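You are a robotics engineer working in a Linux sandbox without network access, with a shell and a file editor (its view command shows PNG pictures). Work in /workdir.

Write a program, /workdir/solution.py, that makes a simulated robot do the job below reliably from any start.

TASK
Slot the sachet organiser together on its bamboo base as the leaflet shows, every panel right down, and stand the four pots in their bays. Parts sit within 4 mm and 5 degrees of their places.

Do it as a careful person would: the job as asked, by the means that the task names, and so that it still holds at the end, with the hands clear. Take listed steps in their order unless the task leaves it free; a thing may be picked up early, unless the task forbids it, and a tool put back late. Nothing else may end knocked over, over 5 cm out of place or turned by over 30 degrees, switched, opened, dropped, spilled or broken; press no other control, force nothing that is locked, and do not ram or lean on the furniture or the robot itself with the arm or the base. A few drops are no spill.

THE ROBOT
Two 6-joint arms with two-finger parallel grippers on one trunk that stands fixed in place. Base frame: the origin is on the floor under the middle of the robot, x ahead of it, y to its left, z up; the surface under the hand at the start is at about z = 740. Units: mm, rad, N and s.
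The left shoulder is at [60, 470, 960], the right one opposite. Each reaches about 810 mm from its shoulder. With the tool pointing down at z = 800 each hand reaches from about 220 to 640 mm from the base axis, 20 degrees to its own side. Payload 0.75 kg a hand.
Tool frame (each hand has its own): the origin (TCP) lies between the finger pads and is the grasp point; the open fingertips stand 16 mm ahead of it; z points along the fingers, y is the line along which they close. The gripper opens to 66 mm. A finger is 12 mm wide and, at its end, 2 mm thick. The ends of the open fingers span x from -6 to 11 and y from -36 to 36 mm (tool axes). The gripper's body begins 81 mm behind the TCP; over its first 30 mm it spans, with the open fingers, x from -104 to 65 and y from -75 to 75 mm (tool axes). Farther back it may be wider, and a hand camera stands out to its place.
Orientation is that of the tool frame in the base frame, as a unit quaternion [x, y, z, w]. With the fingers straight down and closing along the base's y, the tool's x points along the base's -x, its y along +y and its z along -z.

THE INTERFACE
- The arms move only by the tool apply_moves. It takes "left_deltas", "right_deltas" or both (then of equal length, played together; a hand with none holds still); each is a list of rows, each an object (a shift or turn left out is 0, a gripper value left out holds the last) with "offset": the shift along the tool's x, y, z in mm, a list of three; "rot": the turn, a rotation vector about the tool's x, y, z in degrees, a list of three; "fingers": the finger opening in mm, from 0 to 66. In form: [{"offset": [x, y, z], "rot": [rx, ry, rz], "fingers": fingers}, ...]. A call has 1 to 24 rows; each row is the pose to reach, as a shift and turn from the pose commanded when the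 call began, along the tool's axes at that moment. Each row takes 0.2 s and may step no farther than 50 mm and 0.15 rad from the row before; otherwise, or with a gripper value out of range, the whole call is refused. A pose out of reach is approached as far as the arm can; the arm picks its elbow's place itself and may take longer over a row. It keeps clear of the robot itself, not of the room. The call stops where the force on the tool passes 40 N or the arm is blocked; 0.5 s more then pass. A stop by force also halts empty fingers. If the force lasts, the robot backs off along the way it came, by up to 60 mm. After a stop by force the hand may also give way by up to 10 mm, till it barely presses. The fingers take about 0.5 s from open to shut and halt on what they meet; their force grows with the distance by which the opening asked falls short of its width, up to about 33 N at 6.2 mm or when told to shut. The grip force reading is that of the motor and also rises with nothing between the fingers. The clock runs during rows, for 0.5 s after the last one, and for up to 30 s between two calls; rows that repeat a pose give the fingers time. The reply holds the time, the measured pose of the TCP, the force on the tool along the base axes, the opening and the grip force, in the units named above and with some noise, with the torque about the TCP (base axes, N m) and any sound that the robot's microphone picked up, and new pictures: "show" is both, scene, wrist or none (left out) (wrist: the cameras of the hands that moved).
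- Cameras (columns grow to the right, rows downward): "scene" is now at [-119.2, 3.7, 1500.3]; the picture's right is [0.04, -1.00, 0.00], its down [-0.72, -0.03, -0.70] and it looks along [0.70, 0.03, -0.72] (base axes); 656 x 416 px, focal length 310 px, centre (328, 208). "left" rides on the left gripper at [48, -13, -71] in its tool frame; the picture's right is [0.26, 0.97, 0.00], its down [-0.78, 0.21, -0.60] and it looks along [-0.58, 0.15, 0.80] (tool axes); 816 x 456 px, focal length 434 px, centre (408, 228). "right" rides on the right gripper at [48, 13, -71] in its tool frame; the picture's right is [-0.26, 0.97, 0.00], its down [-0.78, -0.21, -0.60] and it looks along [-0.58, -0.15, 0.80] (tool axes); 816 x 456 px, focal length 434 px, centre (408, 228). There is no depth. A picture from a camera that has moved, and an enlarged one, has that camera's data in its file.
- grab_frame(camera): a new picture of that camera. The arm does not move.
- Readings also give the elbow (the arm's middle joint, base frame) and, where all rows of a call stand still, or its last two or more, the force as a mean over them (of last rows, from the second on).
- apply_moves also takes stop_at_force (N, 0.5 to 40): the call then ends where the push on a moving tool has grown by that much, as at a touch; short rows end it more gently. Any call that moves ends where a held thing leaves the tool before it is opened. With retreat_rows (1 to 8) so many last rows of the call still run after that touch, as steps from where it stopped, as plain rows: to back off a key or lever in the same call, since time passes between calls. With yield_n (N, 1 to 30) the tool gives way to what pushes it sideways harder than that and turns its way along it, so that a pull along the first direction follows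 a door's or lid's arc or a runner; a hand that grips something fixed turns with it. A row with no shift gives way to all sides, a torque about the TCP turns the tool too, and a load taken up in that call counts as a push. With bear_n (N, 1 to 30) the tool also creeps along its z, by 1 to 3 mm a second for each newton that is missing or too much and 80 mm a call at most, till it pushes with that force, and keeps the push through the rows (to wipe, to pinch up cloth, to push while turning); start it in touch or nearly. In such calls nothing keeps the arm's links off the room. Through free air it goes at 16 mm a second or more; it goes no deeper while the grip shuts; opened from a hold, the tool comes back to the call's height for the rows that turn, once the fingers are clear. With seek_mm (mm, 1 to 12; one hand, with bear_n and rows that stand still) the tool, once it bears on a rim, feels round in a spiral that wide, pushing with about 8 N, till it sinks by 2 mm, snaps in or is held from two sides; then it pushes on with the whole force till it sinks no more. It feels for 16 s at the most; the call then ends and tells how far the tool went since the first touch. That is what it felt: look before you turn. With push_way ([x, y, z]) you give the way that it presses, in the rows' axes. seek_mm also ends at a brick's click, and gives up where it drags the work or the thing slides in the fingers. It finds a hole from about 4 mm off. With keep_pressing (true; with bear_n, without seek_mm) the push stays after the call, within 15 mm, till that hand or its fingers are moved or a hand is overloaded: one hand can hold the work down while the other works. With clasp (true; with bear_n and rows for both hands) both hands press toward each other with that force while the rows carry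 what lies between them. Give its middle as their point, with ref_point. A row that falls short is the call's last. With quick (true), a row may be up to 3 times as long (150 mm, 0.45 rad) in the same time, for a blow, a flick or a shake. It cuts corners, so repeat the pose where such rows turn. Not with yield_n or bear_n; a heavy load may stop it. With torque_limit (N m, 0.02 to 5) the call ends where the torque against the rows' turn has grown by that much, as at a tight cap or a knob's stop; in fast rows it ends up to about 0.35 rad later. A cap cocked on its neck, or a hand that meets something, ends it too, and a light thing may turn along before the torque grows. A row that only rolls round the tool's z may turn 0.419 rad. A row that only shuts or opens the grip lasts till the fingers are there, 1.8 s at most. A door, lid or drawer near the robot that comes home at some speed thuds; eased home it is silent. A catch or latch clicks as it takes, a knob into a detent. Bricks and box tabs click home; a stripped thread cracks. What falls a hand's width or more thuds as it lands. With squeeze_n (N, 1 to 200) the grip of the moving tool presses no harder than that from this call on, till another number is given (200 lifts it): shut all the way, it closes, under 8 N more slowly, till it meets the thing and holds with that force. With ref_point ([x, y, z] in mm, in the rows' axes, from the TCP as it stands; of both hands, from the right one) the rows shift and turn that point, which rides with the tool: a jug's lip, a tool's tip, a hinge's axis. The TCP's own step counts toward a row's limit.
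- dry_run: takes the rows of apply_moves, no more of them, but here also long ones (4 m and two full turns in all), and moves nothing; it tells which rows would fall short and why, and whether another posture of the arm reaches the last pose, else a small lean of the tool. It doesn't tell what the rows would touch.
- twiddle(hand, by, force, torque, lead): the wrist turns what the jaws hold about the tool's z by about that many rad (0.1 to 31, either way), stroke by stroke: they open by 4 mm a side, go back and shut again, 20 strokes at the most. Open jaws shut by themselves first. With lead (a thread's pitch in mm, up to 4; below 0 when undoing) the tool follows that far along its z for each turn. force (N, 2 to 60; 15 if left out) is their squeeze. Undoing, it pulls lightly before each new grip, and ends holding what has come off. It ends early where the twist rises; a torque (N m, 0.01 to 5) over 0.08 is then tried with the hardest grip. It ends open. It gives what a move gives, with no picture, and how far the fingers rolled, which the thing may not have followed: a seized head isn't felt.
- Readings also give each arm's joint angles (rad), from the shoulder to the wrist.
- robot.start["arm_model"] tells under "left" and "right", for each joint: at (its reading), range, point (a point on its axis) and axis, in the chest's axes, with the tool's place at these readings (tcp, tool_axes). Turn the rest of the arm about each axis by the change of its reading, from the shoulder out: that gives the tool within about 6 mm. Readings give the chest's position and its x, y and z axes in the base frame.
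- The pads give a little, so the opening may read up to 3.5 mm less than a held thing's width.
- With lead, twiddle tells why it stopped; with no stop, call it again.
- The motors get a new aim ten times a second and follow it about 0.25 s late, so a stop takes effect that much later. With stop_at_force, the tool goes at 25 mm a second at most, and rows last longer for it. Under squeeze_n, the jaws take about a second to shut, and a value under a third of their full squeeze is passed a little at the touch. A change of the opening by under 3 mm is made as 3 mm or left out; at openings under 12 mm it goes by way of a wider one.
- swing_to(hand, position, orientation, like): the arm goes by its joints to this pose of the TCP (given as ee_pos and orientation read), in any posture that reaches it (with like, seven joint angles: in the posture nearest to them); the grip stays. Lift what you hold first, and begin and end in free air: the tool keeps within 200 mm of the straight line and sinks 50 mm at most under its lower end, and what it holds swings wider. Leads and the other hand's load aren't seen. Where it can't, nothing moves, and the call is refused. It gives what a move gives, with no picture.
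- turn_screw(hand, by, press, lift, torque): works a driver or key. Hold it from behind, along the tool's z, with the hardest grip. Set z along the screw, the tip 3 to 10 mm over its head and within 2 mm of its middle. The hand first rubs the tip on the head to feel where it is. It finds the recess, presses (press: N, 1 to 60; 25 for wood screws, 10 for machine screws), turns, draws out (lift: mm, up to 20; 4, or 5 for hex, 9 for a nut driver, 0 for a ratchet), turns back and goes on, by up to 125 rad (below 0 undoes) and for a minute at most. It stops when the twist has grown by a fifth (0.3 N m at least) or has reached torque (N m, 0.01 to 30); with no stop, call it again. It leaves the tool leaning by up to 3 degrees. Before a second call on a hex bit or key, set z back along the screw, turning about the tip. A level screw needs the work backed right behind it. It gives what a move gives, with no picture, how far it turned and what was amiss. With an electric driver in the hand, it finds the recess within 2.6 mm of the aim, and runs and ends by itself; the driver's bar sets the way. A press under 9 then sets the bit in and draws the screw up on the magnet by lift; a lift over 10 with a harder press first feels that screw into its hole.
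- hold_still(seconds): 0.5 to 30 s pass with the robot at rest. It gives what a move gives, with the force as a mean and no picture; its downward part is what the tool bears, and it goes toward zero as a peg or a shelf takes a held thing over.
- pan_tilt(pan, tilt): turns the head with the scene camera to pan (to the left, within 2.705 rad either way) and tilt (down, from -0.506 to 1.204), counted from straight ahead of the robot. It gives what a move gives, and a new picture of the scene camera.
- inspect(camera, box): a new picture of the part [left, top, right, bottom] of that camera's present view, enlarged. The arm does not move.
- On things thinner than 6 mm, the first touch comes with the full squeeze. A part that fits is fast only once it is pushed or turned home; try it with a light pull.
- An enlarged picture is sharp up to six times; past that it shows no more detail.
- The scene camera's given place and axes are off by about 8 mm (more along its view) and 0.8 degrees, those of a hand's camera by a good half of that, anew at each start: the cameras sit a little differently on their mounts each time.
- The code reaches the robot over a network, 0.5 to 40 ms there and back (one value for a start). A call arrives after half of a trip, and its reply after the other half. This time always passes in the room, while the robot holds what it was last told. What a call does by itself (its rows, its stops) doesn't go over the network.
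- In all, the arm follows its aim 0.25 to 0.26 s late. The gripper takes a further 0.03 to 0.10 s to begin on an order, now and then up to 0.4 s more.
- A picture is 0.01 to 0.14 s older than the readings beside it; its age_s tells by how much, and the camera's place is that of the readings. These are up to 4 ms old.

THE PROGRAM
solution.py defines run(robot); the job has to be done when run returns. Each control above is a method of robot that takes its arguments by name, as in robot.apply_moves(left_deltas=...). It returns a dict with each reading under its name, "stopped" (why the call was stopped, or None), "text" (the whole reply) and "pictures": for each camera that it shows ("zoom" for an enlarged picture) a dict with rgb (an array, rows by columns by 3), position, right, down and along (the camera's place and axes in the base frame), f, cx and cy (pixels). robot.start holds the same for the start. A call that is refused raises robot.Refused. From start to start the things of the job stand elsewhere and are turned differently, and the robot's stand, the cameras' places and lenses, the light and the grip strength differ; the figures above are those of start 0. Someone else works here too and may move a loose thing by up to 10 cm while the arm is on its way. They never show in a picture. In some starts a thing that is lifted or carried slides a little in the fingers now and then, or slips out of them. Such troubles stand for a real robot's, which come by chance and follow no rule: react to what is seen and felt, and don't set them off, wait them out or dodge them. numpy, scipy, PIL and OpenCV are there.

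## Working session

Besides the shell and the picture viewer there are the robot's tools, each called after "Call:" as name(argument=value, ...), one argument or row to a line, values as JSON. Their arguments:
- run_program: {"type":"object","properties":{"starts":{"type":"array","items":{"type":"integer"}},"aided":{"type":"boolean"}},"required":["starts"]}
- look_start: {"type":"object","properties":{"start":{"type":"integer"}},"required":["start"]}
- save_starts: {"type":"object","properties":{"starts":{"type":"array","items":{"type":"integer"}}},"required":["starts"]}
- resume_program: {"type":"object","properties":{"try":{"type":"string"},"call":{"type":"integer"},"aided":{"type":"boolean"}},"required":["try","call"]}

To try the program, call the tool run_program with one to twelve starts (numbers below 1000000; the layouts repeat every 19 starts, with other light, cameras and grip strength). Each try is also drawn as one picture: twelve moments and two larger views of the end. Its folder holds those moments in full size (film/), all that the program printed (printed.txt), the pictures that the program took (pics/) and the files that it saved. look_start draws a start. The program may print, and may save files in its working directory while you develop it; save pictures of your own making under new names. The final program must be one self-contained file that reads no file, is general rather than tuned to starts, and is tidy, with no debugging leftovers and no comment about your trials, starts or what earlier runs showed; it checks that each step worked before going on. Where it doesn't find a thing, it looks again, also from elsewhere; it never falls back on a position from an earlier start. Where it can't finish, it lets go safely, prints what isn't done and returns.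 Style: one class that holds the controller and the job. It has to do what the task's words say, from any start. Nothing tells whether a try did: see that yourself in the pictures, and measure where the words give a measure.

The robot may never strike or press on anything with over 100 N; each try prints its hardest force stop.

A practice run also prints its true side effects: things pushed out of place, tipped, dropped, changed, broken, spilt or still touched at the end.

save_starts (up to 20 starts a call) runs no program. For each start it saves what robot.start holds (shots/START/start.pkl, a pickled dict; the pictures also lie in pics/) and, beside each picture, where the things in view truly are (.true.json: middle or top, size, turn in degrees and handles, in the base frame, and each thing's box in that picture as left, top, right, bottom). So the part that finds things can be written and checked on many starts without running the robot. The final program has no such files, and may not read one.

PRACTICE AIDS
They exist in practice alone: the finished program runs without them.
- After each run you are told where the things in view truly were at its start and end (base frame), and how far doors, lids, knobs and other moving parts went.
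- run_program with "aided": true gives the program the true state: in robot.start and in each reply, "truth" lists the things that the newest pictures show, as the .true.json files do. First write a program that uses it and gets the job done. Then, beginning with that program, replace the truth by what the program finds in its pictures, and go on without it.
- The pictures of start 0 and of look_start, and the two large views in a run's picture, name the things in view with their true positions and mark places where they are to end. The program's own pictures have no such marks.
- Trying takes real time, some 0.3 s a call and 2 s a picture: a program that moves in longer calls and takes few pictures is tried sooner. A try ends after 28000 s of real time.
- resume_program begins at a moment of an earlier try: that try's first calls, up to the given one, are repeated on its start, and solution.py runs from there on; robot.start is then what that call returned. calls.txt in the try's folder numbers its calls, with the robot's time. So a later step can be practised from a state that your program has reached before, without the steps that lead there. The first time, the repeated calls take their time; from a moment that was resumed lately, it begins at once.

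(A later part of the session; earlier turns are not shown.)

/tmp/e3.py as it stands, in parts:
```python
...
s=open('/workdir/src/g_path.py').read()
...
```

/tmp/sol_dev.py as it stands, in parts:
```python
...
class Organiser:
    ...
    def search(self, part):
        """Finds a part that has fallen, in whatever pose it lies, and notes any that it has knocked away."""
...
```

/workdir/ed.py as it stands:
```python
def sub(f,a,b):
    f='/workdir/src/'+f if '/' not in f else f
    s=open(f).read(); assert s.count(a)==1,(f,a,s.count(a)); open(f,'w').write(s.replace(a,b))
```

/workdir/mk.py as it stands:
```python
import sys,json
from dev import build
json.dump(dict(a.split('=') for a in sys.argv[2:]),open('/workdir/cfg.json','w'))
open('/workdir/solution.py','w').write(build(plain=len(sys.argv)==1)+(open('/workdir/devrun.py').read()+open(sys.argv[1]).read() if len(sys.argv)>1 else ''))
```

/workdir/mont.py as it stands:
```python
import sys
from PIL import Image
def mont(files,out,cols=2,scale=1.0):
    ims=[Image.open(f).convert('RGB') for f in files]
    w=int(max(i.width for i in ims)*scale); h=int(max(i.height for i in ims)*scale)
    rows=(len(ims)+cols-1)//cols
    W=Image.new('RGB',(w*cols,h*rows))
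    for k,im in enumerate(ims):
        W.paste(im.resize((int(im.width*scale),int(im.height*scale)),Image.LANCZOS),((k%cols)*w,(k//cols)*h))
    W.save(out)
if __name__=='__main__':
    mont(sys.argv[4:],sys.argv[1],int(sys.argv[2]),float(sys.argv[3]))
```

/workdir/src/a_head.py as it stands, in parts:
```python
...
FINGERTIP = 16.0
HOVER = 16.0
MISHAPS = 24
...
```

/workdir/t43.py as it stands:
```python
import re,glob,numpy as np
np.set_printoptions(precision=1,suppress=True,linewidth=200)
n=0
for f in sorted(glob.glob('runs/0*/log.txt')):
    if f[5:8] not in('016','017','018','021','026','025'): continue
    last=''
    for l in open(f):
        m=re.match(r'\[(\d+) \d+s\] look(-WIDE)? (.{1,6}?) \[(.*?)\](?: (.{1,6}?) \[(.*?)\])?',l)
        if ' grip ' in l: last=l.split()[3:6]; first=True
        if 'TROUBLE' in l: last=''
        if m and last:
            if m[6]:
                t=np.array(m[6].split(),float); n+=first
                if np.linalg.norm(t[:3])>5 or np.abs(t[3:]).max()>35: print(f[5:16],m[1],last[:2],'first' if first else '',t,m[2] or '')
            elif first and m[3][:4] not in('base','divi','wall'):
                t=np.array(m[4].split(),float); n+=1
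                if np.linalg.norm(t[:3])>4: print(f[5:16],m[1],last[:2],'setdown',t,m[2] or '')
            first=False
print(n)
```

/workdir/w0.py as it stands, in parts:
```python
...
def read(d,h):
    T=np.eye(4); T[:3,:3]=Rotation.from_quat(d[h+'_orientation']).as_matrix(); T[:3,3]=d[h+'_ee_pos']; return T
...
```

View /tmp/m.png

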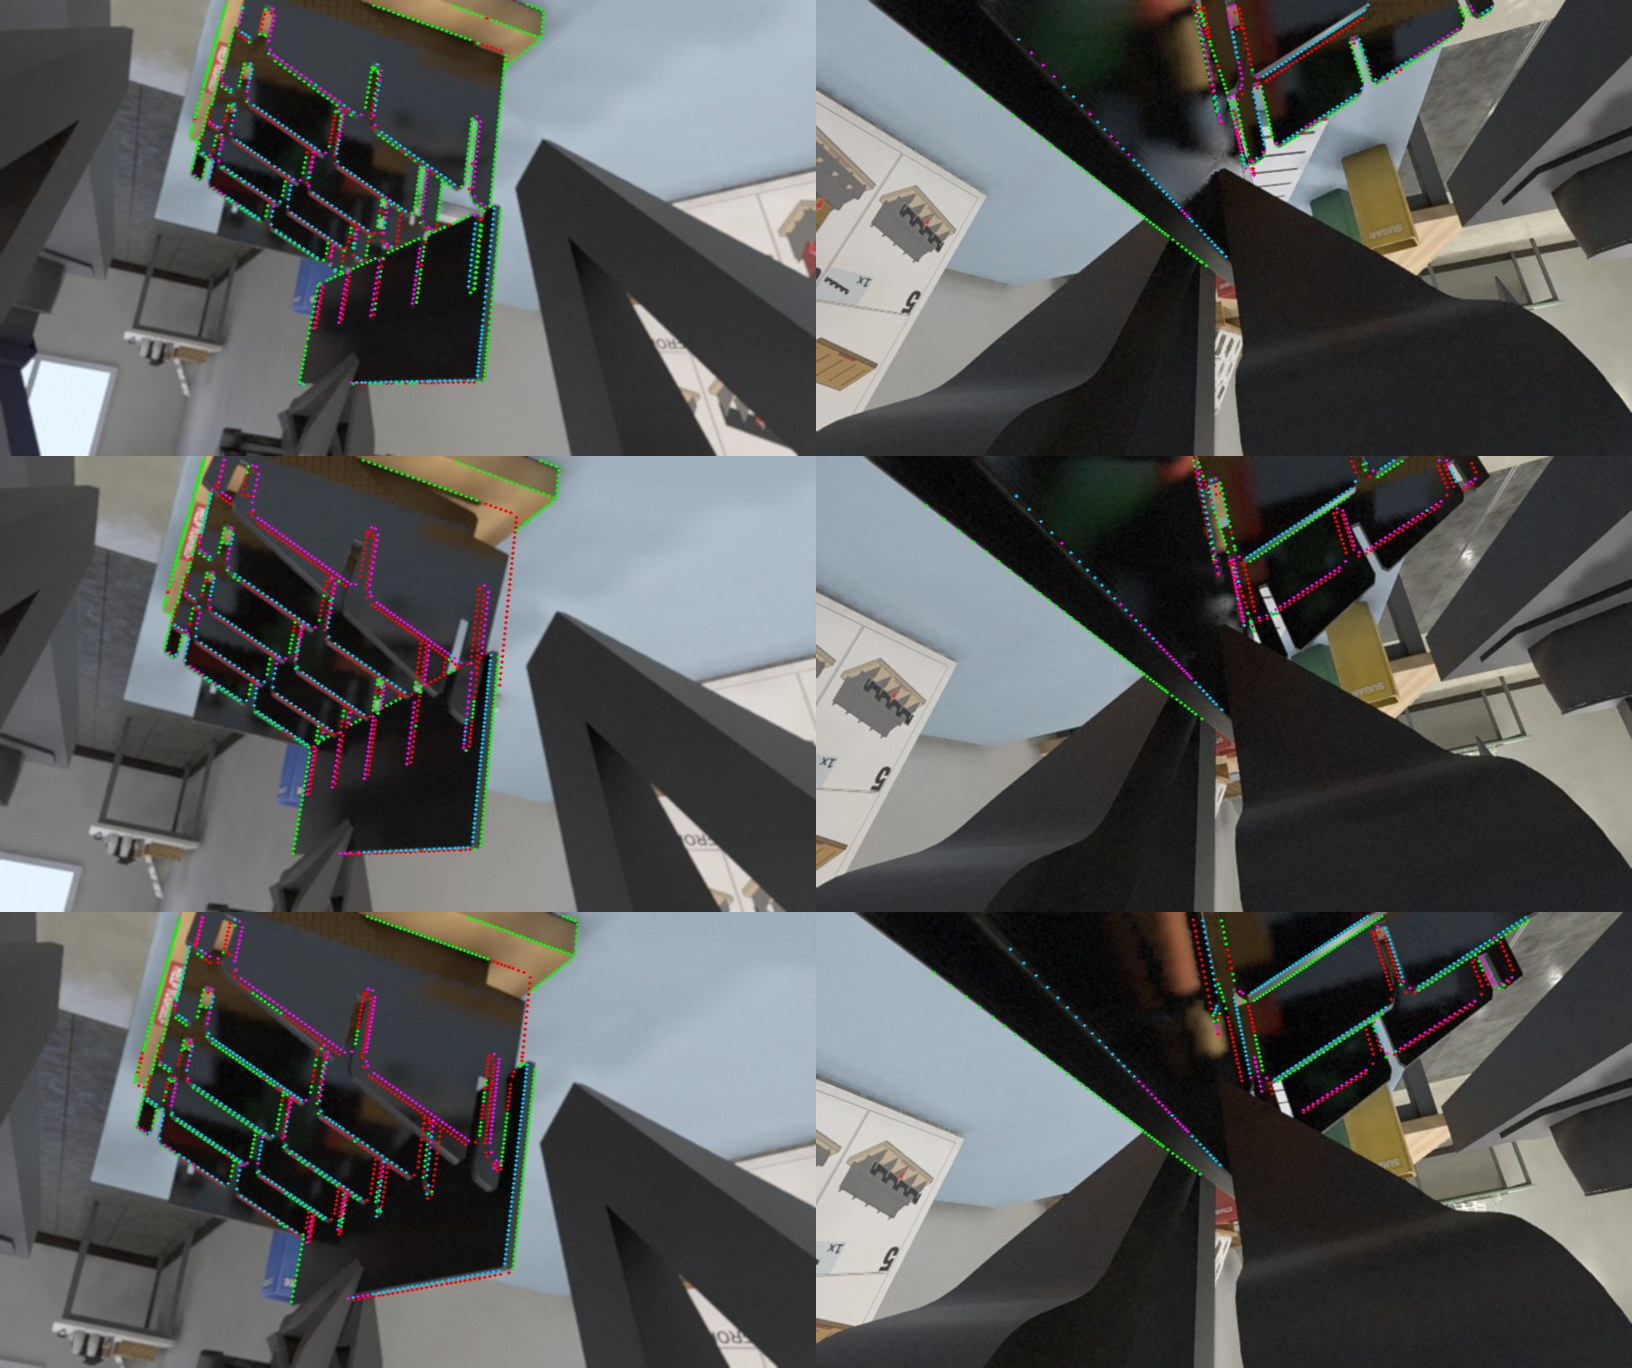

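```bash
cd /workdir; cat > t44.py <<'E'
import re,glob,sys,numpy as np
for tag in sys.argv[1:]:
    mins=[];peck=0;div=0;sights={'wall':0,'pot':0};n={'wall':0,'pot':0};first=[];runs=0
    for f in sorted(glob.glob('runs/%s_*/log.txt'%tag)):
        runs+=1; cur=''; new=False
        for l in open(f):
            m=re.search(r'look.* base .*\] \S.*\].* min ([\d.]+)',l)
            if m: mins.append((float(m[1]),f[5:16],l.split()[0]))
            if ' PUT ' in l:
                cur=l.split()[-1]; new=True
                if cur=='divider': div+=1
                else: n[cur]+=1
            if 'peck' in l and cur=='divider': peck+=1
            if ' sight ' in l and cur in sights: sights[cur]+=1
    mins.sort()
    print(tag,'runs',runs,'pecks/div %.2f'%(peck/div),'sights/wall %.2f'%(sights['wall']/n['wall']),'sights/pot %.2f'%(sights['pot']/n['pot']),'min share pct',np.percentile([m[0] for m in mins],[0,1,5,50]))
    print('   ',' '.join('%.2f@%s%s'%(a,b[9:],c) for a,b,c in mins[:16]))
E
python3 t44.py 021 025 026 027
```

```text
021 runs 10 pecks/div 0.86 sights/wall 3.70 sights/pot 3.90 min share pct [0.38   0.4203 0.5005 0.65  ]
    0.38@55[671 0.39@46[458 0.40@52[552 0.42@46[632 0.42@52[558 0.45@48[422 0.46@51[513 0.46@51[517 0.47@52[579 0.47@52[651 0.47@55[441 0.48@46[496 0.48@49[269 0.48@51[687 0.48@52[543 0.48@52[645
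025 runs 8 pecks/div 0.98 sights/wall 4.24 sights/pot 3.92 min share pct [0.03   0.0547 0.0935 0.64  ]
    0.03@78[412 0.04@81[465 0.05@75[567 0.05@75[703 0.05@79[498 0.06@75[525 0.06@75[534 0.06@75[581 0.06@75[603 0.06@75[630 0.07@74[490 0.07@75[721 0.07@77[446 0.08@75[519 0.08@75[540 0.08@75[613
026 runs 10 pecks/div 1.09 sights/wall 5.16 sights/pot 4.76 min share pct [0.07   0.3211 0.5055 0.645 ]
    0.07@90[335 0.15@90[348 0.16@88[448 0.25@88[442 0.30@88[603 0.32@86[432 0.33@83[396 0.40@82[525 0.43@89[495 0.45@91[282 0.46@86[426 0.46@89[501 0.46@91[520 0.47@90[577 0.48@84[633 0.48@90[371
027 runs 4 pecks/div 1.25 sights/wall 5.38 sights/pot 4.71 min share pct [0.04   0.1336 0.469  0.635 ]
    0.04@90[330 0.11@90[347 0.13@90[343 0.17@90[360 0.25@90[364 0.30@90[381 0.31@90[377 0.33@90[394 0.35@90[398 0.45@90[531 0.46@86[353 0.48@84[485 0.48@90[426 0.49@84[309 0.49@84[368 0.49@84[389
```

```bash
cd /workdir; grep -E "min 0\.[012]" runs/025_start75/log.txt | cut -c1-200 | head -8; grep -E "min 0\.[012]" runs/025_start78/log.txt | cut -c1-200 | head -5;  grep -B3 -A3 -E "min 0\.[012]" runs/026_start88/log.txt | cut -c1-200 | head -30
```

```text
[142 227s] look-WIDE yellow [0. 0. 0. 0. 0. 0.] l 0.0/0.0 | 0.07/198 min 0.07
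[354 563s] look wall h [  6.2  -2.    0.    0.    0.  -11.9] r 2.1/4.7 | 0.57/157 0.86/187 min 0.24
[482 720s] look-WIDE base [ 0.3 -0.5  0.   0.   0.   1.1] tall w [ -3.6  -4.8  -4.7 -22.5  44.5 -19.5] l 2.8/1.7 r 1.1/0.6 | 0.81/482 0.76/476 min 0.24
[519 792s] look base [-0.2  0.2  0.   0.   0.  -0.5] tall w [ 3.1  0.5 -1.7  2.9 -6.5  0.5] l 2.1/2.1 r 2.1/2.1 | 0.80/396 0.83/533 min 0.08
[525 797s] look base [-0.   0.1  0.   0.   0.   0.2] tall w [ 0.3  0.4  0.5  2.8 -1.8 -0.9] l 0.8/2.4 r 1.3/2.6 | 0.79/431 0.81/539 min 0.06
[530 802s] look base [-0.   0.1  0.   0.   0.   1.2] tall w [ 0.8 -0.4 -0.9 -3.5 -1.1 -1. ] l 0.8/1.5 r 0.7/3.0 | 0.76/453 0.82/459 min 0.09
[534 806s] look base [-0.2  0.2  0.   0.   0.  -1.5] tall w [-0.6 -0.6 -0.3 -3.1  2.4  2.3] l 1.0/1.0 r 1.0/4.9 | 0.76/373 0.69/429 min 0.06
[540 812s] look base [ 0.2 -0.3  0.   0.   0.  -0.4] tall w [ 0.1  0.   0.1  4.6 11.   0.1] l 0.1/0.6 r 1.0/4.3 | 0.76/412 0.78/476 min 0.08
[385 592s] look-WIDE wall h [0. 0. 0. 0. 0. 0.] r 0.0/0.0 | 0.16/208 0.29/122 min 0.16
[412 634s] look-WIDE base [0. 0. 0. 0. 0. 0.] notche [0. 0. 0. 0. 0. 0.] l 0.0/0.0 r 0.0/0.0 | 0.33/723 0.35/392 min 0.03
[434 658s]   settle 1 [ 0.2 -0.5  0.7  0.2 -0.8 -0.5]
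[438 660s] look base [-0.1  0.   0.   0.   0.  -0.1] notche [-0.2  0.   0.4  0.6  0.1 -0.4] l 0.5/1.1 r 0.6/2.9 | 0.86/501 0.64/331 min 0.59
[438 660s]   sight notched wall 14.8 [-0.6  0.1 14.  -6.  -3.2  0.1] [[0.0, 1.3, 2.3]]
[442 663s] look base [-0.1  0.   0.   0.   0.   0.1] notche [-0.  -0.1 -1.1 -0.3  7.1 -0.3] l 0.8/1.7 r 0.9/1.3 | 0.86/502 0.70/319 min 0.25
[442 663s]   sight notched wall 0.5 [-0.5  0.3  0.  -3.2  1.8 -1.7] [[-2.7, -2.3, 6.4]]
[448 670s] look base [ 0.3 -0.1  0.   0.   0.   0.1] notche [ 0.2 -0.4 -0.4 -1.5 -1.7  1.3] l 0.2/0.5 r 0.8/3.4 | 0.85/526 0.71/383 min 0.16
[448 670s]   sight notched wall -0.3 [-0.3 -0.2 -0.3 -4.7  0.1 -0.4] []
[448 670s] PUT blue pot
[448 670s] checkpoint put10
```

```bash
cd /workdir; python3 - <<'E'
import glob
from mont import mont
fs=[glob.glob('runs/025_start75/ov/0540_*_%s.jpg'%c)[0] for c in ('left','right','scene')]+[glob.glob('runs/026_start88/ov/0448_*_%s.jpg'%c)[0] for c in ('left','right','scene')]
mont([fs[k] for k in (0,3,1,4,2,5)],'/tmp/m.png',2,1.0)
E
awk '$1>="[470" && $1<="[545"' runs/025_start75/log.txt | grep -v "find " | cut -c1-170 | head -40; grep TRUTH runs/025_start75/log.txt runs/026_start88/log.txt
```

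```text
[471 710s] look base [-0.1 -0.2  0.   0.   0.  -0.2] tall w [ 0.4  0.5  0.1  4.2 -0.6 -0. ] l 0.7/2.4 r 0.3/0.8 | 0.80/499 0.76/479 min 0.74
[471 710s]   sight tall wall 60.5 [-2.2  0.4 59.5 -2.3  4.1 -0.9] [[-0.4, 0.5, -0.2]]
[474 714s]   settle 2 [ 0.7  0.8 -0.8  0.7  0.1 -0.5]
[478 717s] look base [-0.2  0.6  0.   0.   0.  -1.1] tall w [-0.2 -0.1 -0.5 -0.5  0.2 -1.1] l 0.6/1.8 r 1.0/1.6 | 0.75/493 0.76/477 min 0.63
[478 717s]   sight tall wall 33.9 [-0.8  0.2 33.  -0.9  3.5 -1.2] [[0.8, -2.0, 1.7]]
[482 720s] look-WIDE base [ 0.3 -0.5  0.   0.   0.   1.1] tall w [ -3.6  -4.8  -4.7 -22.5  44.5 -19.5] l 2.8/1.7 r 1.1/0.6 | 0.81/482 0.76/476 min 0.24
[482 720s]   sight tall wall 28.6 [  2.1   3.7  23.7  -6.5  20.2 -17.6] [[-8.8, 10.6, 34.9]]
[482 720s] TROUBLE Trouble('the tall wall does not go down') at ['put_in', 'put_in', 'put_in']
[482 720s] checkpoint trouble5
[482 720s] STOCK
[484 726s] TROUBLE in stock Trouble('the left arm was stopped: row 1 steps farther than a row can; nothing moved') at ['get_clear', 'lift', 'glide', 'glide', 'follow', 'd
[484 726s] checkpoint trouble6
[484 726s] STOCK
[496 743s] PUT tall wall
[496 743s] checkpoint put9
[496 743s] HANDOVER left tall wall
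[496 743s] checkpoint over2
[500 758s] SWING 3.7 [ -3.9  -0.2   2.6 -31.7 -19.    1.2]
[500 758s] TAKE tall wall right w4 tilt 39 tips [76. -0. 67.] cost 5.4
[504 764s] look tall w [-10.3   0.   -0.5  -1.4  19.7   6.8] r 0.7/1.7 | 0.73/329 min 0.73
[509 772s] grip right tall wall 3.1 33.0
[519 792s] look base [-0.2  0.2  0.   0.   0.  -0.5] tall w [ 3.1  0.5 -1.7  2.9 -6.5  0.5] l 2.1/2.1 r 2.1/2.1 | 0.80/396 0.83/533 min 0.08
[519 792s]   sight tall wall 105.1 [  2.3  -1.8 103.    4.6  -8.5   3.5] [[7.9, 9.6, 0.1]]
[521 795s]   settle 1 [-0.6 -0.6 -0.7 -0.6  0.5 -1.7]
[525 797s] look base [-0.   0.1  0.   0.   0.   0.2] tall w [ 0.3  0.4  0.5  2.8 -1.8 -0.9] l 0.8/2.4 r 1.3/2.6 | 0.79/431 0.81/539 min 0.06
[525 797s]   sight tall wall 80.1 [ 0.2  0.4 80.   2.9 -0.5 -0.1] [[0.7, 1.2, 1.8]]
[526 800s]   settle 0 [-0.2  0.5 -1.  -0.2 -0.3 -1.6]
[530 802s] look base [-0.   0.1  0.   0.   0.   1.2] tall w [ 0.8 -0.4 -0.9 -3.5 -1.1 -1. ] l 0.8/1.5 r 0.7/3.0 | 0.76/453 0.82/459 min 0.09
[530 802s]   sight tall wall 34.2 [ 0.1  0.1 34.1 -4.1  0.5  0.1] [[0.7, 2.1, 2.1]]
[534 806s] look base [-0.2  0.2  0.   0.   0.  -1.5] tall w [-0.6 -0.6 -0.3 -3.1  2.4  2.3] l 1.0/1.0 r 1.0/4.9 | 0.76/373 0.69/429 min 0.06
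[534 806s]   sight tall wall 3.8 [-0.9  0.5  3.1 -1.7  2.6 -0.2] [[-1.5, -3.9, 10.1]]
[540 812s] look base [ 0.2 -0.3  0.   0.   0.  -0.4] tall w [ 0.1  0.   0.1  4.6 11.   0.1] l 0.1/0.6 r 1.0/4.3 | 0.76/412 0.78/476 min 0.08
[540 812s]   sight tall wall 6.5 [-0.8  0.6  3.2  3.  13.6 -0.2] []
[540 812s] TROUBLE Trouble('the tall wall is not right down') at ['put_in', 'put_in', 'put_in']
[540 812s] checkpoint trouble7
[540 812s] STOCK
runs/025_start75/log.txt:[1083 1581s] TRUTH org[124.   0.  42.] y0 t0 org[62.  0. 42.] y0 t0 org[ 0.  0. 42.] y0 t0 org[-62.  -0.  42.] y0 t0 org[-124.   -0.   42.] y0 t0 not[  0. -62.  23.] y0 t0 low[ 0.  0. 34.] y0 t0 tal[-0. 62. 46.] y0 t0 yel[-93.  29.  59.] y0 t0 gre[-31.  30.  59.] y0 t0 blu[30. 30. 59.] y0 t0 red[93. 31. 59.] y0 t0
runs/026_start88/log.txt:[611 896s] TRUTH org[124.  -1.  42.] y0 t0 org[62. -1. 42.] y0 t0 org[ 0. -1. 42.] y0 t0 org[-61.  -1.  42.] y0 t0 org[-123.   -1.   42.] y0 t0 not[  1. -63.  23.] y0 t0 low[ 1. -1. 35.] y0 t0 tal[ 1. 61. 46.] y0 t0 yel[-93.  30.  59.] y0 t0 gre[-31.  29.  59.] y1 t0 blu[32. 31. 59.] y0 t0 red[94. 31. 59.] y0 t0
```

View /tmp/m.png

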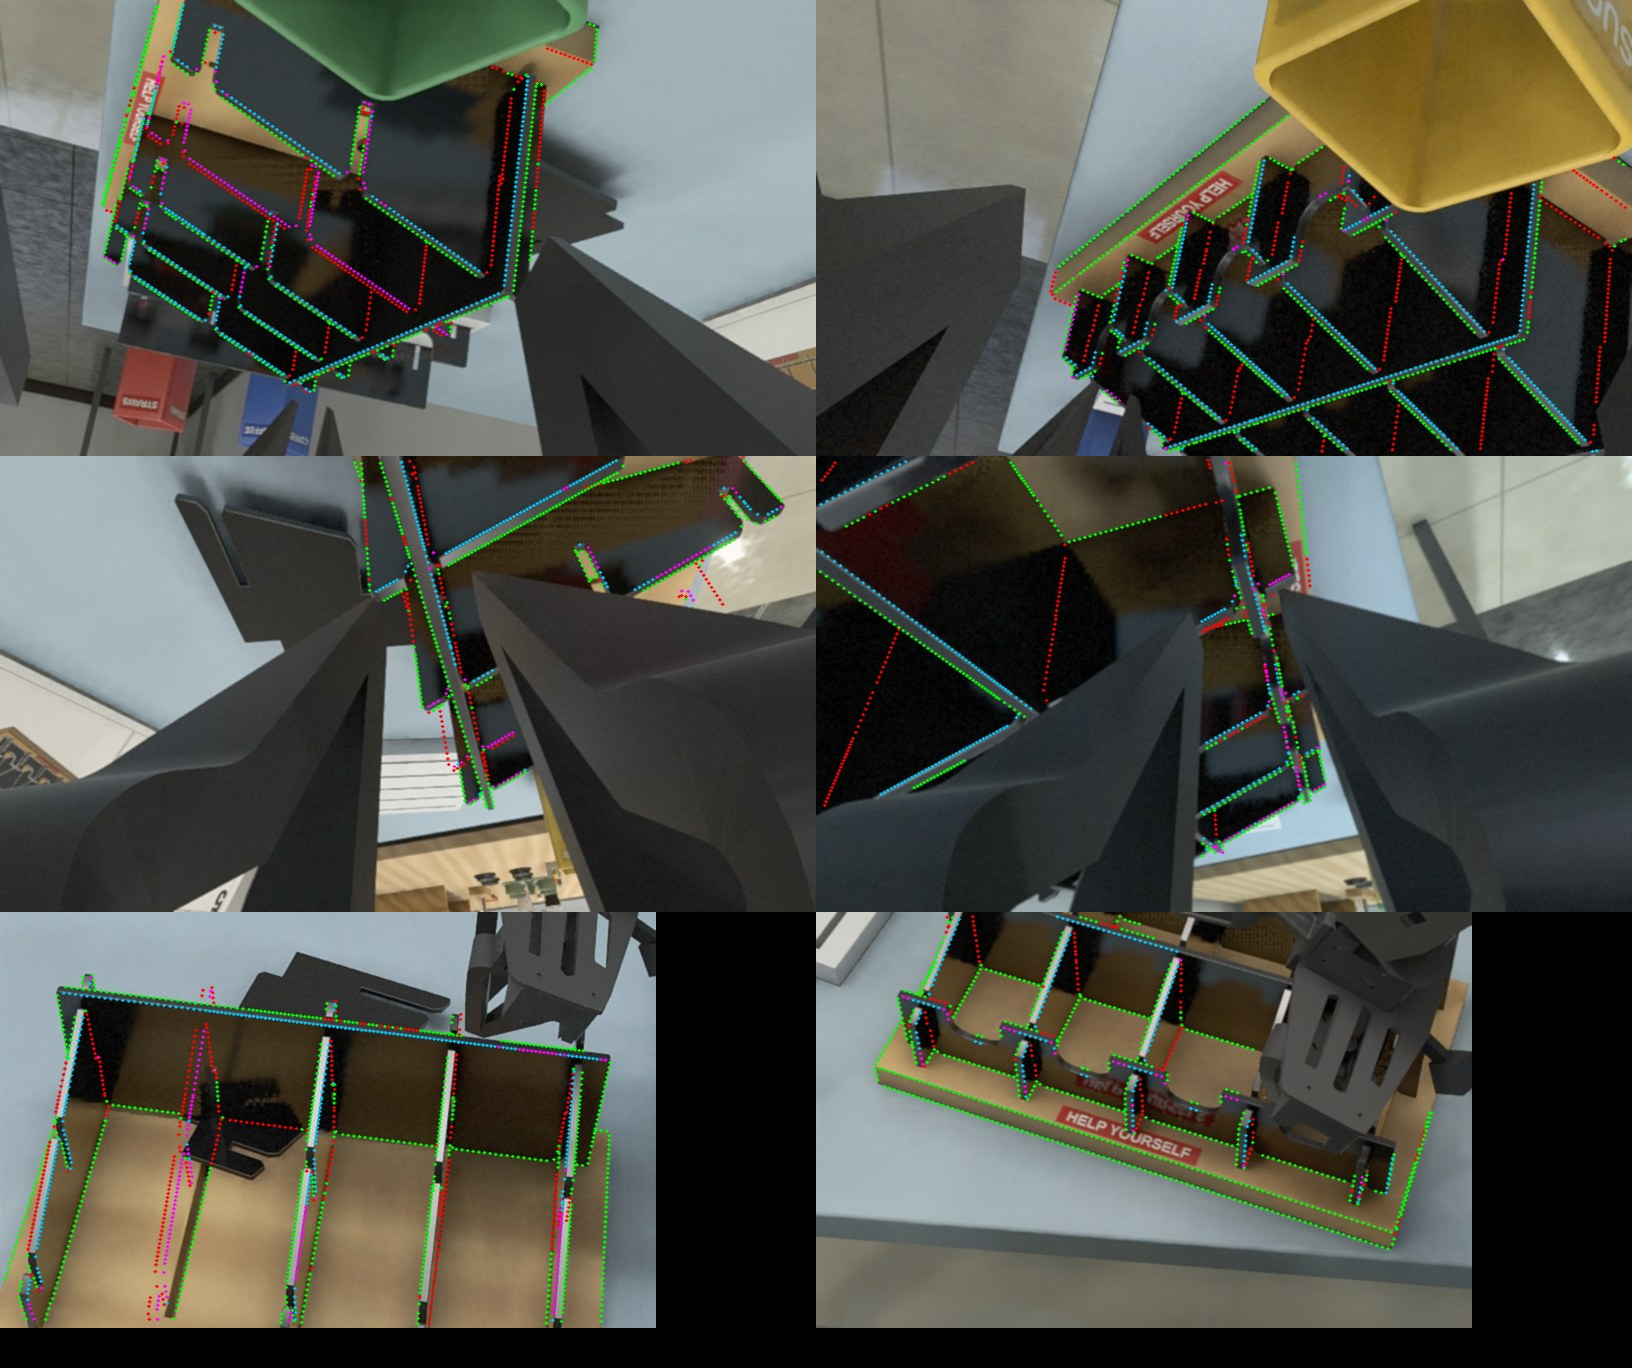

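```bash
cd /workdir; awk '/PUT tall wall/{f=1} f' runs/026_start90/log.txt | head -30 | cut -c1-200; cat w2.py; cat ta.py
```

```text
[304 494s] PUT tall wall
[304 494s] checkpoint put6
[305 500s] TAKE tall wall right w4 tilt 35 tips [-14.   0.  67.] cost 5.6
[309 505s] look wall h [ 0.1 -0.1  0.   0.   0.  -0.1] r 0.8/1.7 | 0.91/162 0.91/135 min 0.91
[316 514s] grip right tall wall 3.2 33.2
[322 526s] look base [-0.1 -0.1  0.   0.   0.   0.4] tall w [-2.5 -1.5 -7.1 -7.5 27.5 -6. ] l 0.9/0.9 r 2.3/8.2 | 0.80/346 0.86/549 min 0.53
[322 526s]   sight tall wall 110.5 [ -3.4  -9.7 102.2 -13.5  34.4 -17.8] [[-8.6, -12.8, -3.6]]
[331 538s]   settle 8 [ 2.  -2.5  4.5  2.  -2.4  2.7]
[335 540s] look base [ 0.   0.1  0.   0.   0.  -0.5] tall w [0.4 0.3 0.2 2.5 0.4 0.2] l 1.2/2.5 r 0.8/2.4 | 0.73/388 0.79/556 min 0.07
[335 540s]   sight tall wall 84.0 [ 0.2 -5.7 83.4  0.6 -2.4 -5.3] [[2.7, 2.8, 2.2]]
[344 553s]   settle 8 [ 0.2 -5.1  3.8  0.2 -4.2  1.9]
[348 555s] look base [ 0.   0.1  0.   0.   0.  -0.6] tall w [-0.3  1.3 -0.4  9.7 10.8  1.8] l 0.9/2.0 r 1.5/5.9 | 0.86/436 0.75/473 min 0.15
[348 555s]   sight tall wall 51.2 [ 1.9 -9.6 51.  -1.  -0.9 -7.1] [[2.6, -0.1, 12.0]]
[352 558s] look base [-0.2 -0.2  0.   0.   0.   2.7] tall w [-0.9 -0.7 -0.2 -5.2  2.   2.7] l 0.9/1.8 r 1.0/4.2 | 0.76/422 0.79/508 min 0.52
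[352 558s]   sight tall wall 70.5 [  2.5 -15.1  70.   -5.2  -2.   -6.7] [[5.2, 7.6, -4.0]]
[357 565s]   settle 4 [-0.3 -0.2 -1.2 -0.3 -0.  -0.3]
[361 567s] look base [-0.2 -0.   0.   0.   0.   0.5] tall w [ 0.1 -0.1 -0.3 -0.2  2.1  0.8] l 1.5/3.0 r 0.6/2.5 | 0.67/451 0.73/426 min 0.61
[361 567s]   sight tall wall 35.7 [ 1.4 -0.8 35.3  2.3  1.8  3.1] [[0.9, 1.6, 2.8]]
[365 571s] look base [-0.4  1.1  0.   0.   0.   2. ] tall w [-2.6  0.3 -0.1  3.4  1.7 -1.5] l 0.8/1.7 r 2.6/5.3 | 0.64/432 0.70/344 min 0.64
[365 571s]   sight tall wall -0.4 [-0.  -0.5 -0.5  4.   0.4  0.6] [[-2.6, -5.0, 7.3]]
[371 577s] look base [ 0.5 -0.3  0.   0.   0.  -3.4] tall w [ 0.3  0.5  0.8 -6.4  5.  -1.4] l 1.9/3.0 r 1.1/3.1 | 0.62/414 0.82/419 min 0.48
[371 577s]   sight tall wall 1.7 [ 0.3 -0.   0.4 -2.4  5.4 -0.7] []
[371 577s] PUT low wall
[371 577s] checkpoint put7
[371 577s] TAKE low wall right w4 tilt 20 tips [-14.   0.  44.] cost 4.9
[375 585s] look wall h [0.  0.2 0.  0.  0.  0.1] r 1.2/2.6 | 0.91/213 0.95/169 min 0.91
[380 592s] grip right low wall 3.2 32.7
[386 606s] look base [-0.1 -0.   0.   0.   0.   2.5] low wa [-0.  -0.1  1.  -1.5 -0.5 -1.3] l 0.8/1.3 r 2.4/2.4 | 0.69/639 0.77/458 min 0.58
[386 606s]   sight low wall 86.0 [ 2.9 -3.9 85.5 -2.7 -2.1 -2.9] [[-5.2, -11.7, -1.0]]
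[395 617s]   settle 8 [ 2.9 -2.6  5.8  2.9 -2.2  2.4]
# load a checkpoint offline
from dev import *
import dev,time
m=module(); globals().update({k:v for k,v in vars(m).items() if k[:2]!='__'}); dev.Record=Record
from PIL import Image
def load(run,name,cls=None):
    o=(cls or Organiser).__new__(cls or Organiser); n,d=pickle.load(open(f'/workdir/runs/{run}/ck_{name}.pkl','rb')); vars(o).update(d); o.n=n
    vars(o).setdefault("tried",[])
    for h in o.hands.values(): vars(h).setdefault("setbacks",0)
    if not hasattr(o,'prepared'):
        reshape(o); o.prepared=True; o.arranged=name!='prepared'; o.parts=[*o.dividers,*o.walls,*o.pots]
        for p in o.parts: p.done=p.parent is o.base
        for h in o.hands.values(): h.hold=None
    o.boards=[o.base,o.divider_holder,o.wall_holder]
    for p in o.parts: vars(p).setdefault('missed',0)
    return o
def calls(run): return pickle.load(open(f'/workdir/runs/{run}/calls.pkl','rb'))
def reshape(o):
    grooves=[rectangle(*GROOVE,0,(k*PITCH,0)) for k in range(-2,3)]
    o.base.shape=o.block_shape(BASE_SIZE,'bamboo',grooves); o.divider_holder.shape=o.block_shape(DIVIDER_HOLDER.size,'grey'); o.wall_holder.shape=o.block_shape(WALL_HOLDER.size,'grey')
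    for d in o.dividers: d.shape=o.divider_shape()
    for d,k in zip(o.walls,WALLS): d.shape=o.wall_shape(k)
    for d,k in zip(o.pots,POT_COLOURS): d.shape=o.pot_shape(k)
    return o
class Dry(Organiser):
    """no robot: moves are taken as done"""
    out=None
    def note(s,*a): s.out=(s.out or [])+[' '.join(map(str,a))]
    def follow(s,hand,corners,pace,fingers=None):
        hand.q=hand.aim=corners[-1]; hand.tool.T=s.tool_at(hand,hand.q); hand.links=s.forward(hand,hand.q)[1][[1,2,4]]
        if fingers is not None: hand.gap=fingers
    def set_fingers(s,hand,o): hand.gap=o if o else s.want
    def grip(s,way,part): s.want=way.hold.grip.width-1; s.note('grip',way.hand.name[0],'w%d'%way.hold.grip.width,'tilt%.0f'%np.degrees(np.arccos(np.clip(-(s.place_of(part)@way.hold.T)[2,2],-1,1))),'c%.1f'%way.cost); super().grip(way,part)
    def settle(s,hand,T,*a): s.follow(hand,[s.reachable(hand,T)],0)
    def feel_for_groove(s,hand,entry,point,out=UP): s.settle(hand,shifted(entry,-5*out)); return np.zeros(3)
    def locate(s,*a): pass
    def swing_in_grip(s,*a): return 0
    def let_go(s,hand,parent):
        p=hand.held; super().let_go(hand,parent)
        if p in s.pots and parent is None: s.note('%s@%.0f,%.0f in%.0f'%(p.name[0].upper(),*p.T[:2,3],s.inset(p.T[:3,3])))
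    def sight(s,part): return 0
from w2 import *
import sys
C=calls(sys.argv[1]); a,b=int(sys.argv[2]),int(sys.argv[3])
for n,k,kw,r in C:
    if a<=n<=b:
        rows=kw.get('left_deltas') or kw.get('right_deltas'); h='left' if 'left_deltas' in kw or kw.get('hand')=='left' else 'right'
        if k=='inspect': continue
        print(n,k,h[0],len(rows) if rows else '',np.round(rows[-1]['offset']+rows[-1]['rot']) if rows else '','|',np.round(r[h+'_ee_pos']),r[h+'_finger_gap'],r[h+'_contact_force'],(r.get('stopped') or '')[:50],[l for l in r['text'].split('\n') if 'sound' in l or 'heard' in l or 'thud' in l])
```

```bash
cd /workdir; cat > t45.py <<'E'
import re,glob,sys
for tag in sys.argv[2:]:
    for f in sorted(glob.glob('runs/%s_*/log.txt'%tag)):
        L=open(f).read().split('\n'); take=''
        for i,l in enumerate(L):
            if 'TAKE '+sys.argv[1] in l: take=' '.join(l.split()[5:12]); first=True
            if take and ' sight '+sys.argv[1] in l:
                print(f[5:16],take,'|',re.search(r'\] \S+ \S* ?(\[.*?\]) l ',L[i-1])[1] if re.search(r'\] \S+ \S* ?(\[.*?\]) l ',L[i-1]) else '',l.split(sys.argv[1])[1]); take=''
E
python3 t45.py "tall wall" 021 026 027 | cut -c1-200; python3 ta.py 027_start90 313 332
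```

```text
021_start46 right w4 tilt 35 tips [-76. 0. | [-0.2  0.2  0.   0.   0.  -0.1] tall w [-4.9 -0.4 -5.5 -0.1 40.7 -2.4]  110.6 [ -4.1  -0.2 100.7  -2.4  41.2  -1.4] [[-11.8, -8.2, -3.3]]
021_start47 right w4 tilt 35 tips [-14. 0. | [-0.3 -0.   0.   0.   0.   0.2] tall w [ -2.7   0.2 -19.4   3.2  20.1  -0.4]  92.5 [ 1.4  3.8 87.5  0.9 21.   1.5] [[-8.9, -9.4, -2.6]]
021_start48 right w4 tilt 30 tips [-14. 0. | [-0.1  0.1  0.   0.   0.   0. ] tall w [ 0.4 -0.4 -0.3 -1.5 -2.1 -1.1]  104.2 [  0.6   2.2 103.7   0.3   2.2   0.1] [[-0.8, -0.8, 0.5]]
021_start49 right w4 tilt 25 tips [-14. 0. | [-0.  -0.4  0.   0.   0.   0.1] tall w [ 0.3 -0.4  0.6 -3.  -2.9 -0.6]  106.3 [  1.5   1.3 106.3  -3.3   0.2   0. ] [[1.2, 0.8, 1.1]]
021_start51 right w4 tilt 35 tips [-76. 0. | [-0.3  0.3  0.   0.   0.   0.5] tall w [ 0.1 -1.1 -0.4 -2.4  1.9 -3.4]  104.3 [  0.4   2.8 102.8  -1.9   6.3   3.5] [[-1.7, -0.3, 1.4]]
021_start52 right w4 tilt 35 tips [-14. 0. | [-0.3  0.4  0.   0.   0.  -0.7] tall w [ 0.8 -0.4  0.4 -1.3 -0.3 -2.6]  106.7 [  1.6   1.1 105.8  -2.4   3.7  -1.6] [[-8.3, -12.5, -2.6]]
021_start54 left w4 tilt 56 tips [14. -0. | [-0.   0.6  0.   0.   0.  -0.5] tall w [ 0.7  0.1  5.4 -0.6  1.6  2.6]  114.2 [ -0.4   0.2 112.9  -0.2   5.4   0.3] [[0.1, -1.2, 1.5]]
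021_start55 right w4 tilt 35 tips [-14. 0. | [-0.6  0.1  0.   0.   0.  -0.2] tall w [ 0.9 -0.4 -0.7  1.  -3.   0.5]  106.2 [  2.7  -0.6 105.9  -0.2  -1.5   5.8] [[-9.2, -10.9, -2.6]]
026_start82 right w4 tilt 35 tips [-14. 0. | [-0.3  0.2  0.   0.   0.   0.2] tall w [ 0.4 -0.3 -0.  -0.3  1.1 -0.6]  107.0 [  0.    0.4 106.7  -2.9   1.3   1.9] [[-9.7, -10.6, -2.3]]
026_start83 right w4 tilt 35 tips [-76. 0. | [-0.2  0.5  0.   0.   0.  -0.2] tall w [ 1.  -0.6 -0.3 -1.1  0.9 -1.3]  105.4 [  0.6   1.5 104.2  -3.5   5.1   0.7] [[-7.4, -7.5, -1.8]]
026_start84 right w4 tilt 35 tips [-76. 0. | [-0.4  0.3  0.   0.   0.  -0.2] tall w [ 0.6 -0.5 -0.3 -0.2  1.4 -2.2]  106.9 [  0.4   1.2 105.8   1.1   4.6  -2.3] [[-10.2, -8.0, -2.3]]
026_start85 right w4 tilt 35 tips [-14. 0. | [-0.3  0.3  0.   0.   0.  -0.4] tall w [ 0.5 -0.4 -0.2 -0.3  0.6 -1.5]  108.2 [  2.2   0.  107.5  -5.1   3.1  -2.5] [[-7.6, -7.8, -1.1]]
026_start86 right w4 tilt 30 tips [-14. 0. | [-0.1  0.3  0.   0.   0.  -0.4] tall w [ 0.3 -0.7 -0.7 -1.7 -0.8 -1.7]  105.8 [ -0.1   0.5 105.2  -3.2   2.5   1.7] [[1.4, -0.3, 1.2]]
026_start87 right w4 tilt 25 tips [-14. 0. | [-0.4 -0.2  0.   0.   0.  -0.8] tall w [-2.1 -0.1 -4.  -1.6 19.  -1.6]  106.7 [ -1.5  -0.2 102.2  -2.8  18.9   1.8] [[7.8, 7.9, -0.8]]
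026_start88 right w4 tilt 35 tips [-14. 0. | [-0.5  0.1  0.   0.   0.   0.4] tall w [ 0.7 -0.5 -0.4 -1.3  1.5 -0.8]  109.1 [ -2.3   1.  107.7  -2.6   6.   -0.3] [[0.1, 0.5, 1.3]]
026_start89 right w4 tilt 35 tips [-76. 0. | [-0.4  0.3  0.   0.   0.   0.1] tall w [-0.6 -0.4  0.3  0.3  2.6 -2.2]  107.3 [ -0.2   0.9 107.    0.6   1.5  -0.9] [[-7.8, -7.4, -2.8]]
026_start90 right w4 tilt 35 tips [-14. 0. | [-0.1 -0.1  0.   0.   0.   0.4] tall w [-2.5 -1.5 -7.1 -7.5 27.5 -6. ]  110.5 [ -3.4  -9.7 102.2 -13.5  34.4 -17.8] [[-8.6, -12.8, -3.6]]
026_start91 right w4 tilt 35 tips [-14. 0. | [-0.5 -0.2  0.   0.   0.   2.1] tall w [-1.1 -0.2 -4.9  0.4 14.3 -1.2]  106.3 [ -2.1   1.1 102.2  -3.   16.9  -1.7] [[-3.3, -3.2, -0.5]]
027_start84 right w4 tilt 35 tips [-76. 0. | [-0.1  0.2  0.   0.   0.  -1.3] tall w [ 0.6 -0.6 -0.2 -0.1 -0.2 -1.8]  106.9 [  0.6   1.  105.8  -3.3   4.6   0.4] [[-10.5, -9.2, -3.3]]
027_start86 right w4 tilt 30 tips [-14. 0. | [-0.2  0.2  0.   0.   0.   0. ] tall w [ 0.3 -0.6 -0.5 -2.1  0.7 -2.5]  107.3 [  1.2   1.1 106.8  -3.2   2.4  -2.2] [[0.8, 0.0, 1.6]]
027_start87 right w4 tilt 20 tips [-14. 0. | [-0.3  0.   0.   0.   0.  -0.9] tall w [-0.3 -0.2  1.1 -2.8  0.  -0.5]  105.2 [ -0.6  -0.2 105.2  -2.5   0.2   2.8] [[1.4, 0.6, 1.3]]
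027_start90 right w4 tilt 35 tips [-14. 0. | [-0.1  0.1  0.   0.   0.   0.7] tall w [  0.1  -2.1  -5.1 -15.7  15.7  -6.3]  107.6 [ -5.2  -8.9 101.8 -15.6  24.4 -24.5] [[-7.6, -12.0, -1.6]]
314 apply_moves r 9 [25.  5. 25. -0.  0. -1.] | [ 420. -111.  827.] 19.8 [1.3, 0.5, 2.6]  []
315 apply_moves r 4 [-10.   2.  -5.  -0.  -1.   1.] | [ 420. -112.  827.] 3.2 [-2.1, -4.1, 0.0]  []
316 apply_moves r 9 [-30.   2. -39.  -0.  -1.   1.] | [ 420. -112.  866.] 3.2 [-0.2, -0.6, -5.4]  []
317 apply_moves r 24 [-61. 176. -60. -40.   3. -59.] | [427.  66. 961.] 3.2 [-8.6, -11.3, -3.2]  []
318 apply_moves r 5 [ -9.  50.  29.  -9.  -1. -14.] | [394.  99. 940.] 3.2 [-7.6, -12.0, -1.6]  []
322 apply_moves r 7 [  0.  -6. -11.  -1.  -3.  -0.] | [396.  97. 936.] 3.2 [8.5, 11.0, -1.6]  []
323 apply_moves r 3 [-2.  6.  2. -0.  0.  0.] | [393.  97. 936.] 3.2 [11.0, 12.3, 0.0]  []
324 apply_moves r 3 [ 6.  1. 14. -1.  1. -0.] | [392.  99. 936.] 3.2 [-0.8, -3.9, -0.1]  []
325 apply_moves r 3 [ -7.   4. -12.   0.  -1.  -0.] | [390.  98. 937.] 3.2 [11.5, 13.0, 0.2]  []
326 apply_moves r 3 [ 7.  0. 15. -1.  1.  0.] | [388.  99. 935.] 3.2 [-5.8, -9.7, -2.1]  []
327 apply_moves r 9 [16. -5. 14.  0.  0.  1.] | [391.  99. 921.] 3.2 [0.8, 0.2, 1.6]  []
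331 apply_moves r 10 [18. -2. 25.  0. -0. -0.] | [394.  97. 890.] 3.2 [2.7, 1.5, 2.2]  []
332 apply_moves r 3 [-8.  1. -9.  1. -1. -0.] | [394.  97. 890.] 3.2 [7.4, 8.4, 0.1]  []
```

```bash
cd /workdir; cat /tmp/syn_a.txt /tmp/syn_b.txt | wc -l; grep TROUBLE /tmp/syn_?.txt | cut -c1-250; ps aux | grep t42 | head -3; python3 t43.py | grep -E "pot|yellow|green|blue|red" | cut -c1-120 | head -30; cat t42.py
```

```text
100
agent     9781  0.0  0.0   4320  2648 ?        S    05:12   0:00 grep t42
016_start5/ 403 ['right', 'blue']  [-5.9  0.8 -5.1  3.9 31.4 -1.3] 
016_start5/ 487 ['left', 'green'] first [ 0.9 -0.  -5.7  0.1 -4.2  0.4] 
017_start8/ 427 ['right', 'red'] first [ 0.7 -0.7 -6.2 -3.2 -2.5 -5. ] 
018_start38 87 ['right', 'red'] setdown [ 0.9 -6.3  0.   0.   0.   1.5] 
021_start47 618 ['left', 'yellow'] first [ 0.3 -0.1 -6.3 -2.4 -1.8 -0.6] 
021_start51 661 ['left', 'green']  [ 1.  -0.9 -5.3 -5.1 -5.4 -1.3] 
021_start54 541 ['left', 'red'] first [-0.7 -0.3 -5.6 -1.7 -1.2  0.9] 
021_start55 72 ['left', 'green'] setdown [0.6 4.5 0.  0.  0.  0.9] 
021_start55 601 ['right', 'red'] first [ 0.4 -0.9 -5.8 -4.9 -0.9 -4.4] 
025_start78 589 ['left', 'yellow'] first [ 0.7  0.1 -6.3  2.7 -3.6  2.3] 
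025_start78 604 ['left', 'yellow']  [  3.2   5.2  -1.1  28.7 -14.6  12.6] 
026_start84 162 ['left', 'yellow'] setdown [-4.6  0.1  0.   0.   0.  -8.8] 
026_start86 512 ['right', 'blue'] first [ 0.2 -0.4 -6.  -1.9 -1.4 -3.2] 
026_start87 502 ['right', 'red']  [ 0.2  0.3 -6.4  1.8 -1.  -1.5] 
026_start88 95 ['right', 'red'] setdown [ 0.2 -4.6  0.   0.   0.   0.6] 
from w2 import *
import glob,traceback,copy
# whole job, dry, on made-up layouts mixed from the real ones
fs={}
for f in sorted(glob.glob('runs/0*/ck_prepared.pkl')):
    if int(f[5:8])>=21 or int(f.split('start')[1].split('/')[0])%19 not in fs: fs[int(f.split('start')[1].split('/')[0])%19]=f
L=[load(f.split('/')[1],'prepared') for k,f in sorted(fs.items())]
def roots(o): return o.boards+o.pots
def gaps(o):
    R=roots(o); G=np.full((7,7),999.)
    for i,a in enumerate(R):
        for j,b in enumerate(R):
            if i!=j: G[i,j]=o.distance_to(a.T,a.shape,o.outline_of(o.family(b))).min()
    return np.minimum(G,G.T),np.array([o.inset(o.outline_of(o.family(a))).min() for a in R])
GG=[gaps(o) for o in L]; G0=np.min([g[0] for g in GG],0); I0=np.min([g[1] for g in GG],0)
def make(seed,cls=Dry):
    g=np.random.default_rng(seed); k=g.integers(19); o=load(fs[k].split('/')[1],'prepared',cls)
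    for n in range(100000):
        for i,t in enumerate(roots(o)):
            s=L[g.integers(19)]; T=roots(s)[i].T
            t.T=shifted(T@pose(yaw=g.normal(0,4) if i<3 else g.uniform(-45,45)),np.r_[((o.table.T-s.table.T)[:2,3])+g.normal(0,8,2),0])
        P=np.array([t.T[:2,3] for t in roots(o)]); D=np.linalg.norm(P[:,None]-P,axis=2)+999*np.eye(7)
        if D.min()<85 or np.linalg.norm(P[3]-[60,-470])>660: continue
        G,I=gaps(o)
        if (G>np.minimum(G0,60)-3).all() and (I>np.minimum(I0,40)-2).all(): return o
if __name__=='__main__':
  if len(sys.argv)<2: print(G0.round(),I0.round())
  for seed in range(*map(int,sys.argv[1:3])) if sys.argv[1:] else ():
    o=make(seed); t=time.time(); o.take_stock=lambda:None; o.arranged=False; err=''; b=o.base.T
    try: o.work()
    except Exception as e: err='TROUBLE '+(traceback.format_exc()[-300:] if not isinstance(e,Trouble) else str(e))+' after '+str(sum(p.done for p in o.parts))
    c=[float(x.split(' c')[-1]) for x in o.out or [] if x.startswith('grip')]
    print(seed,'%.0fs'%(time.time()-t),'tab %.0f'%(o.table.T[0,3]-350),b[:2,3].round(),'>',o.base.T[:2,3].round(),round(heading(o.base.T)),'grips',len(c),'max c%.1f'%max(c+[0]),err,flush=True)
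```

```bash
cd /workdir; python3 - <<'E'
from ed import sub
sub('a_head.py','HOVER = 16.0','HOVER = 30.0')
E
cp /tmp/syn_a.txt /tmp/syn0_a.txt; cp /tmp/syn_b.txt /tmp/syn0_b.txt
(python3 t40.py w 0 1 2 3 4 5 6 7 8 9 > /tmp/w_a.txt 2>&1 &) ; python3 t40.py w 10 11 12 13 14 15 16 17 18 > /tmp/w_b.txt 2>&1; sleep 45; cat /tmp/w_a.txt /tmp/w_b.txt | sed 's/tr.*|//' | cut -c1-200
```

```text
 0 42s  rest 282 max c6.9 
 1 41s  rest 177 max c6.7 
 2 38s  rest 318 max c7.0 
 3 46s  rest 280 max c8.1 
 4 36s  rest 203 max c10.3 
 5 45s  rest 234 max c6.9 
 6 50s  rest 429 max c7.6 
 7 43s  rest 261 max c10.1 
 8 42s  rest 383 max c8.9 
 9 46s  rest 317 max c7.2 
mean [109.51 288.4    0.16   7.97]
10 36s  rest 187 max c11.6 
11 36s  rest 291 max c10.2 
12 48s  rest 350 max c7.0 
13 46s  rest 263 max c8.4 
14 42s  rest 255 max c7.3 
15 43s  rest 332 max c7.5 
16 45s  rest 294 max c7.1 
17 51s  rest 347 max c7.6 
18 44s  rest 277 max c5.8 
mean [ 98.51 288.49   0.15   8.06]
```

```bash
cd /workdir; (nohup python3 t42.py 0 50 > /tmp/syn_a.txt 2>&1 &); python3 mk.py x5.py
```

```text
(no output)
```

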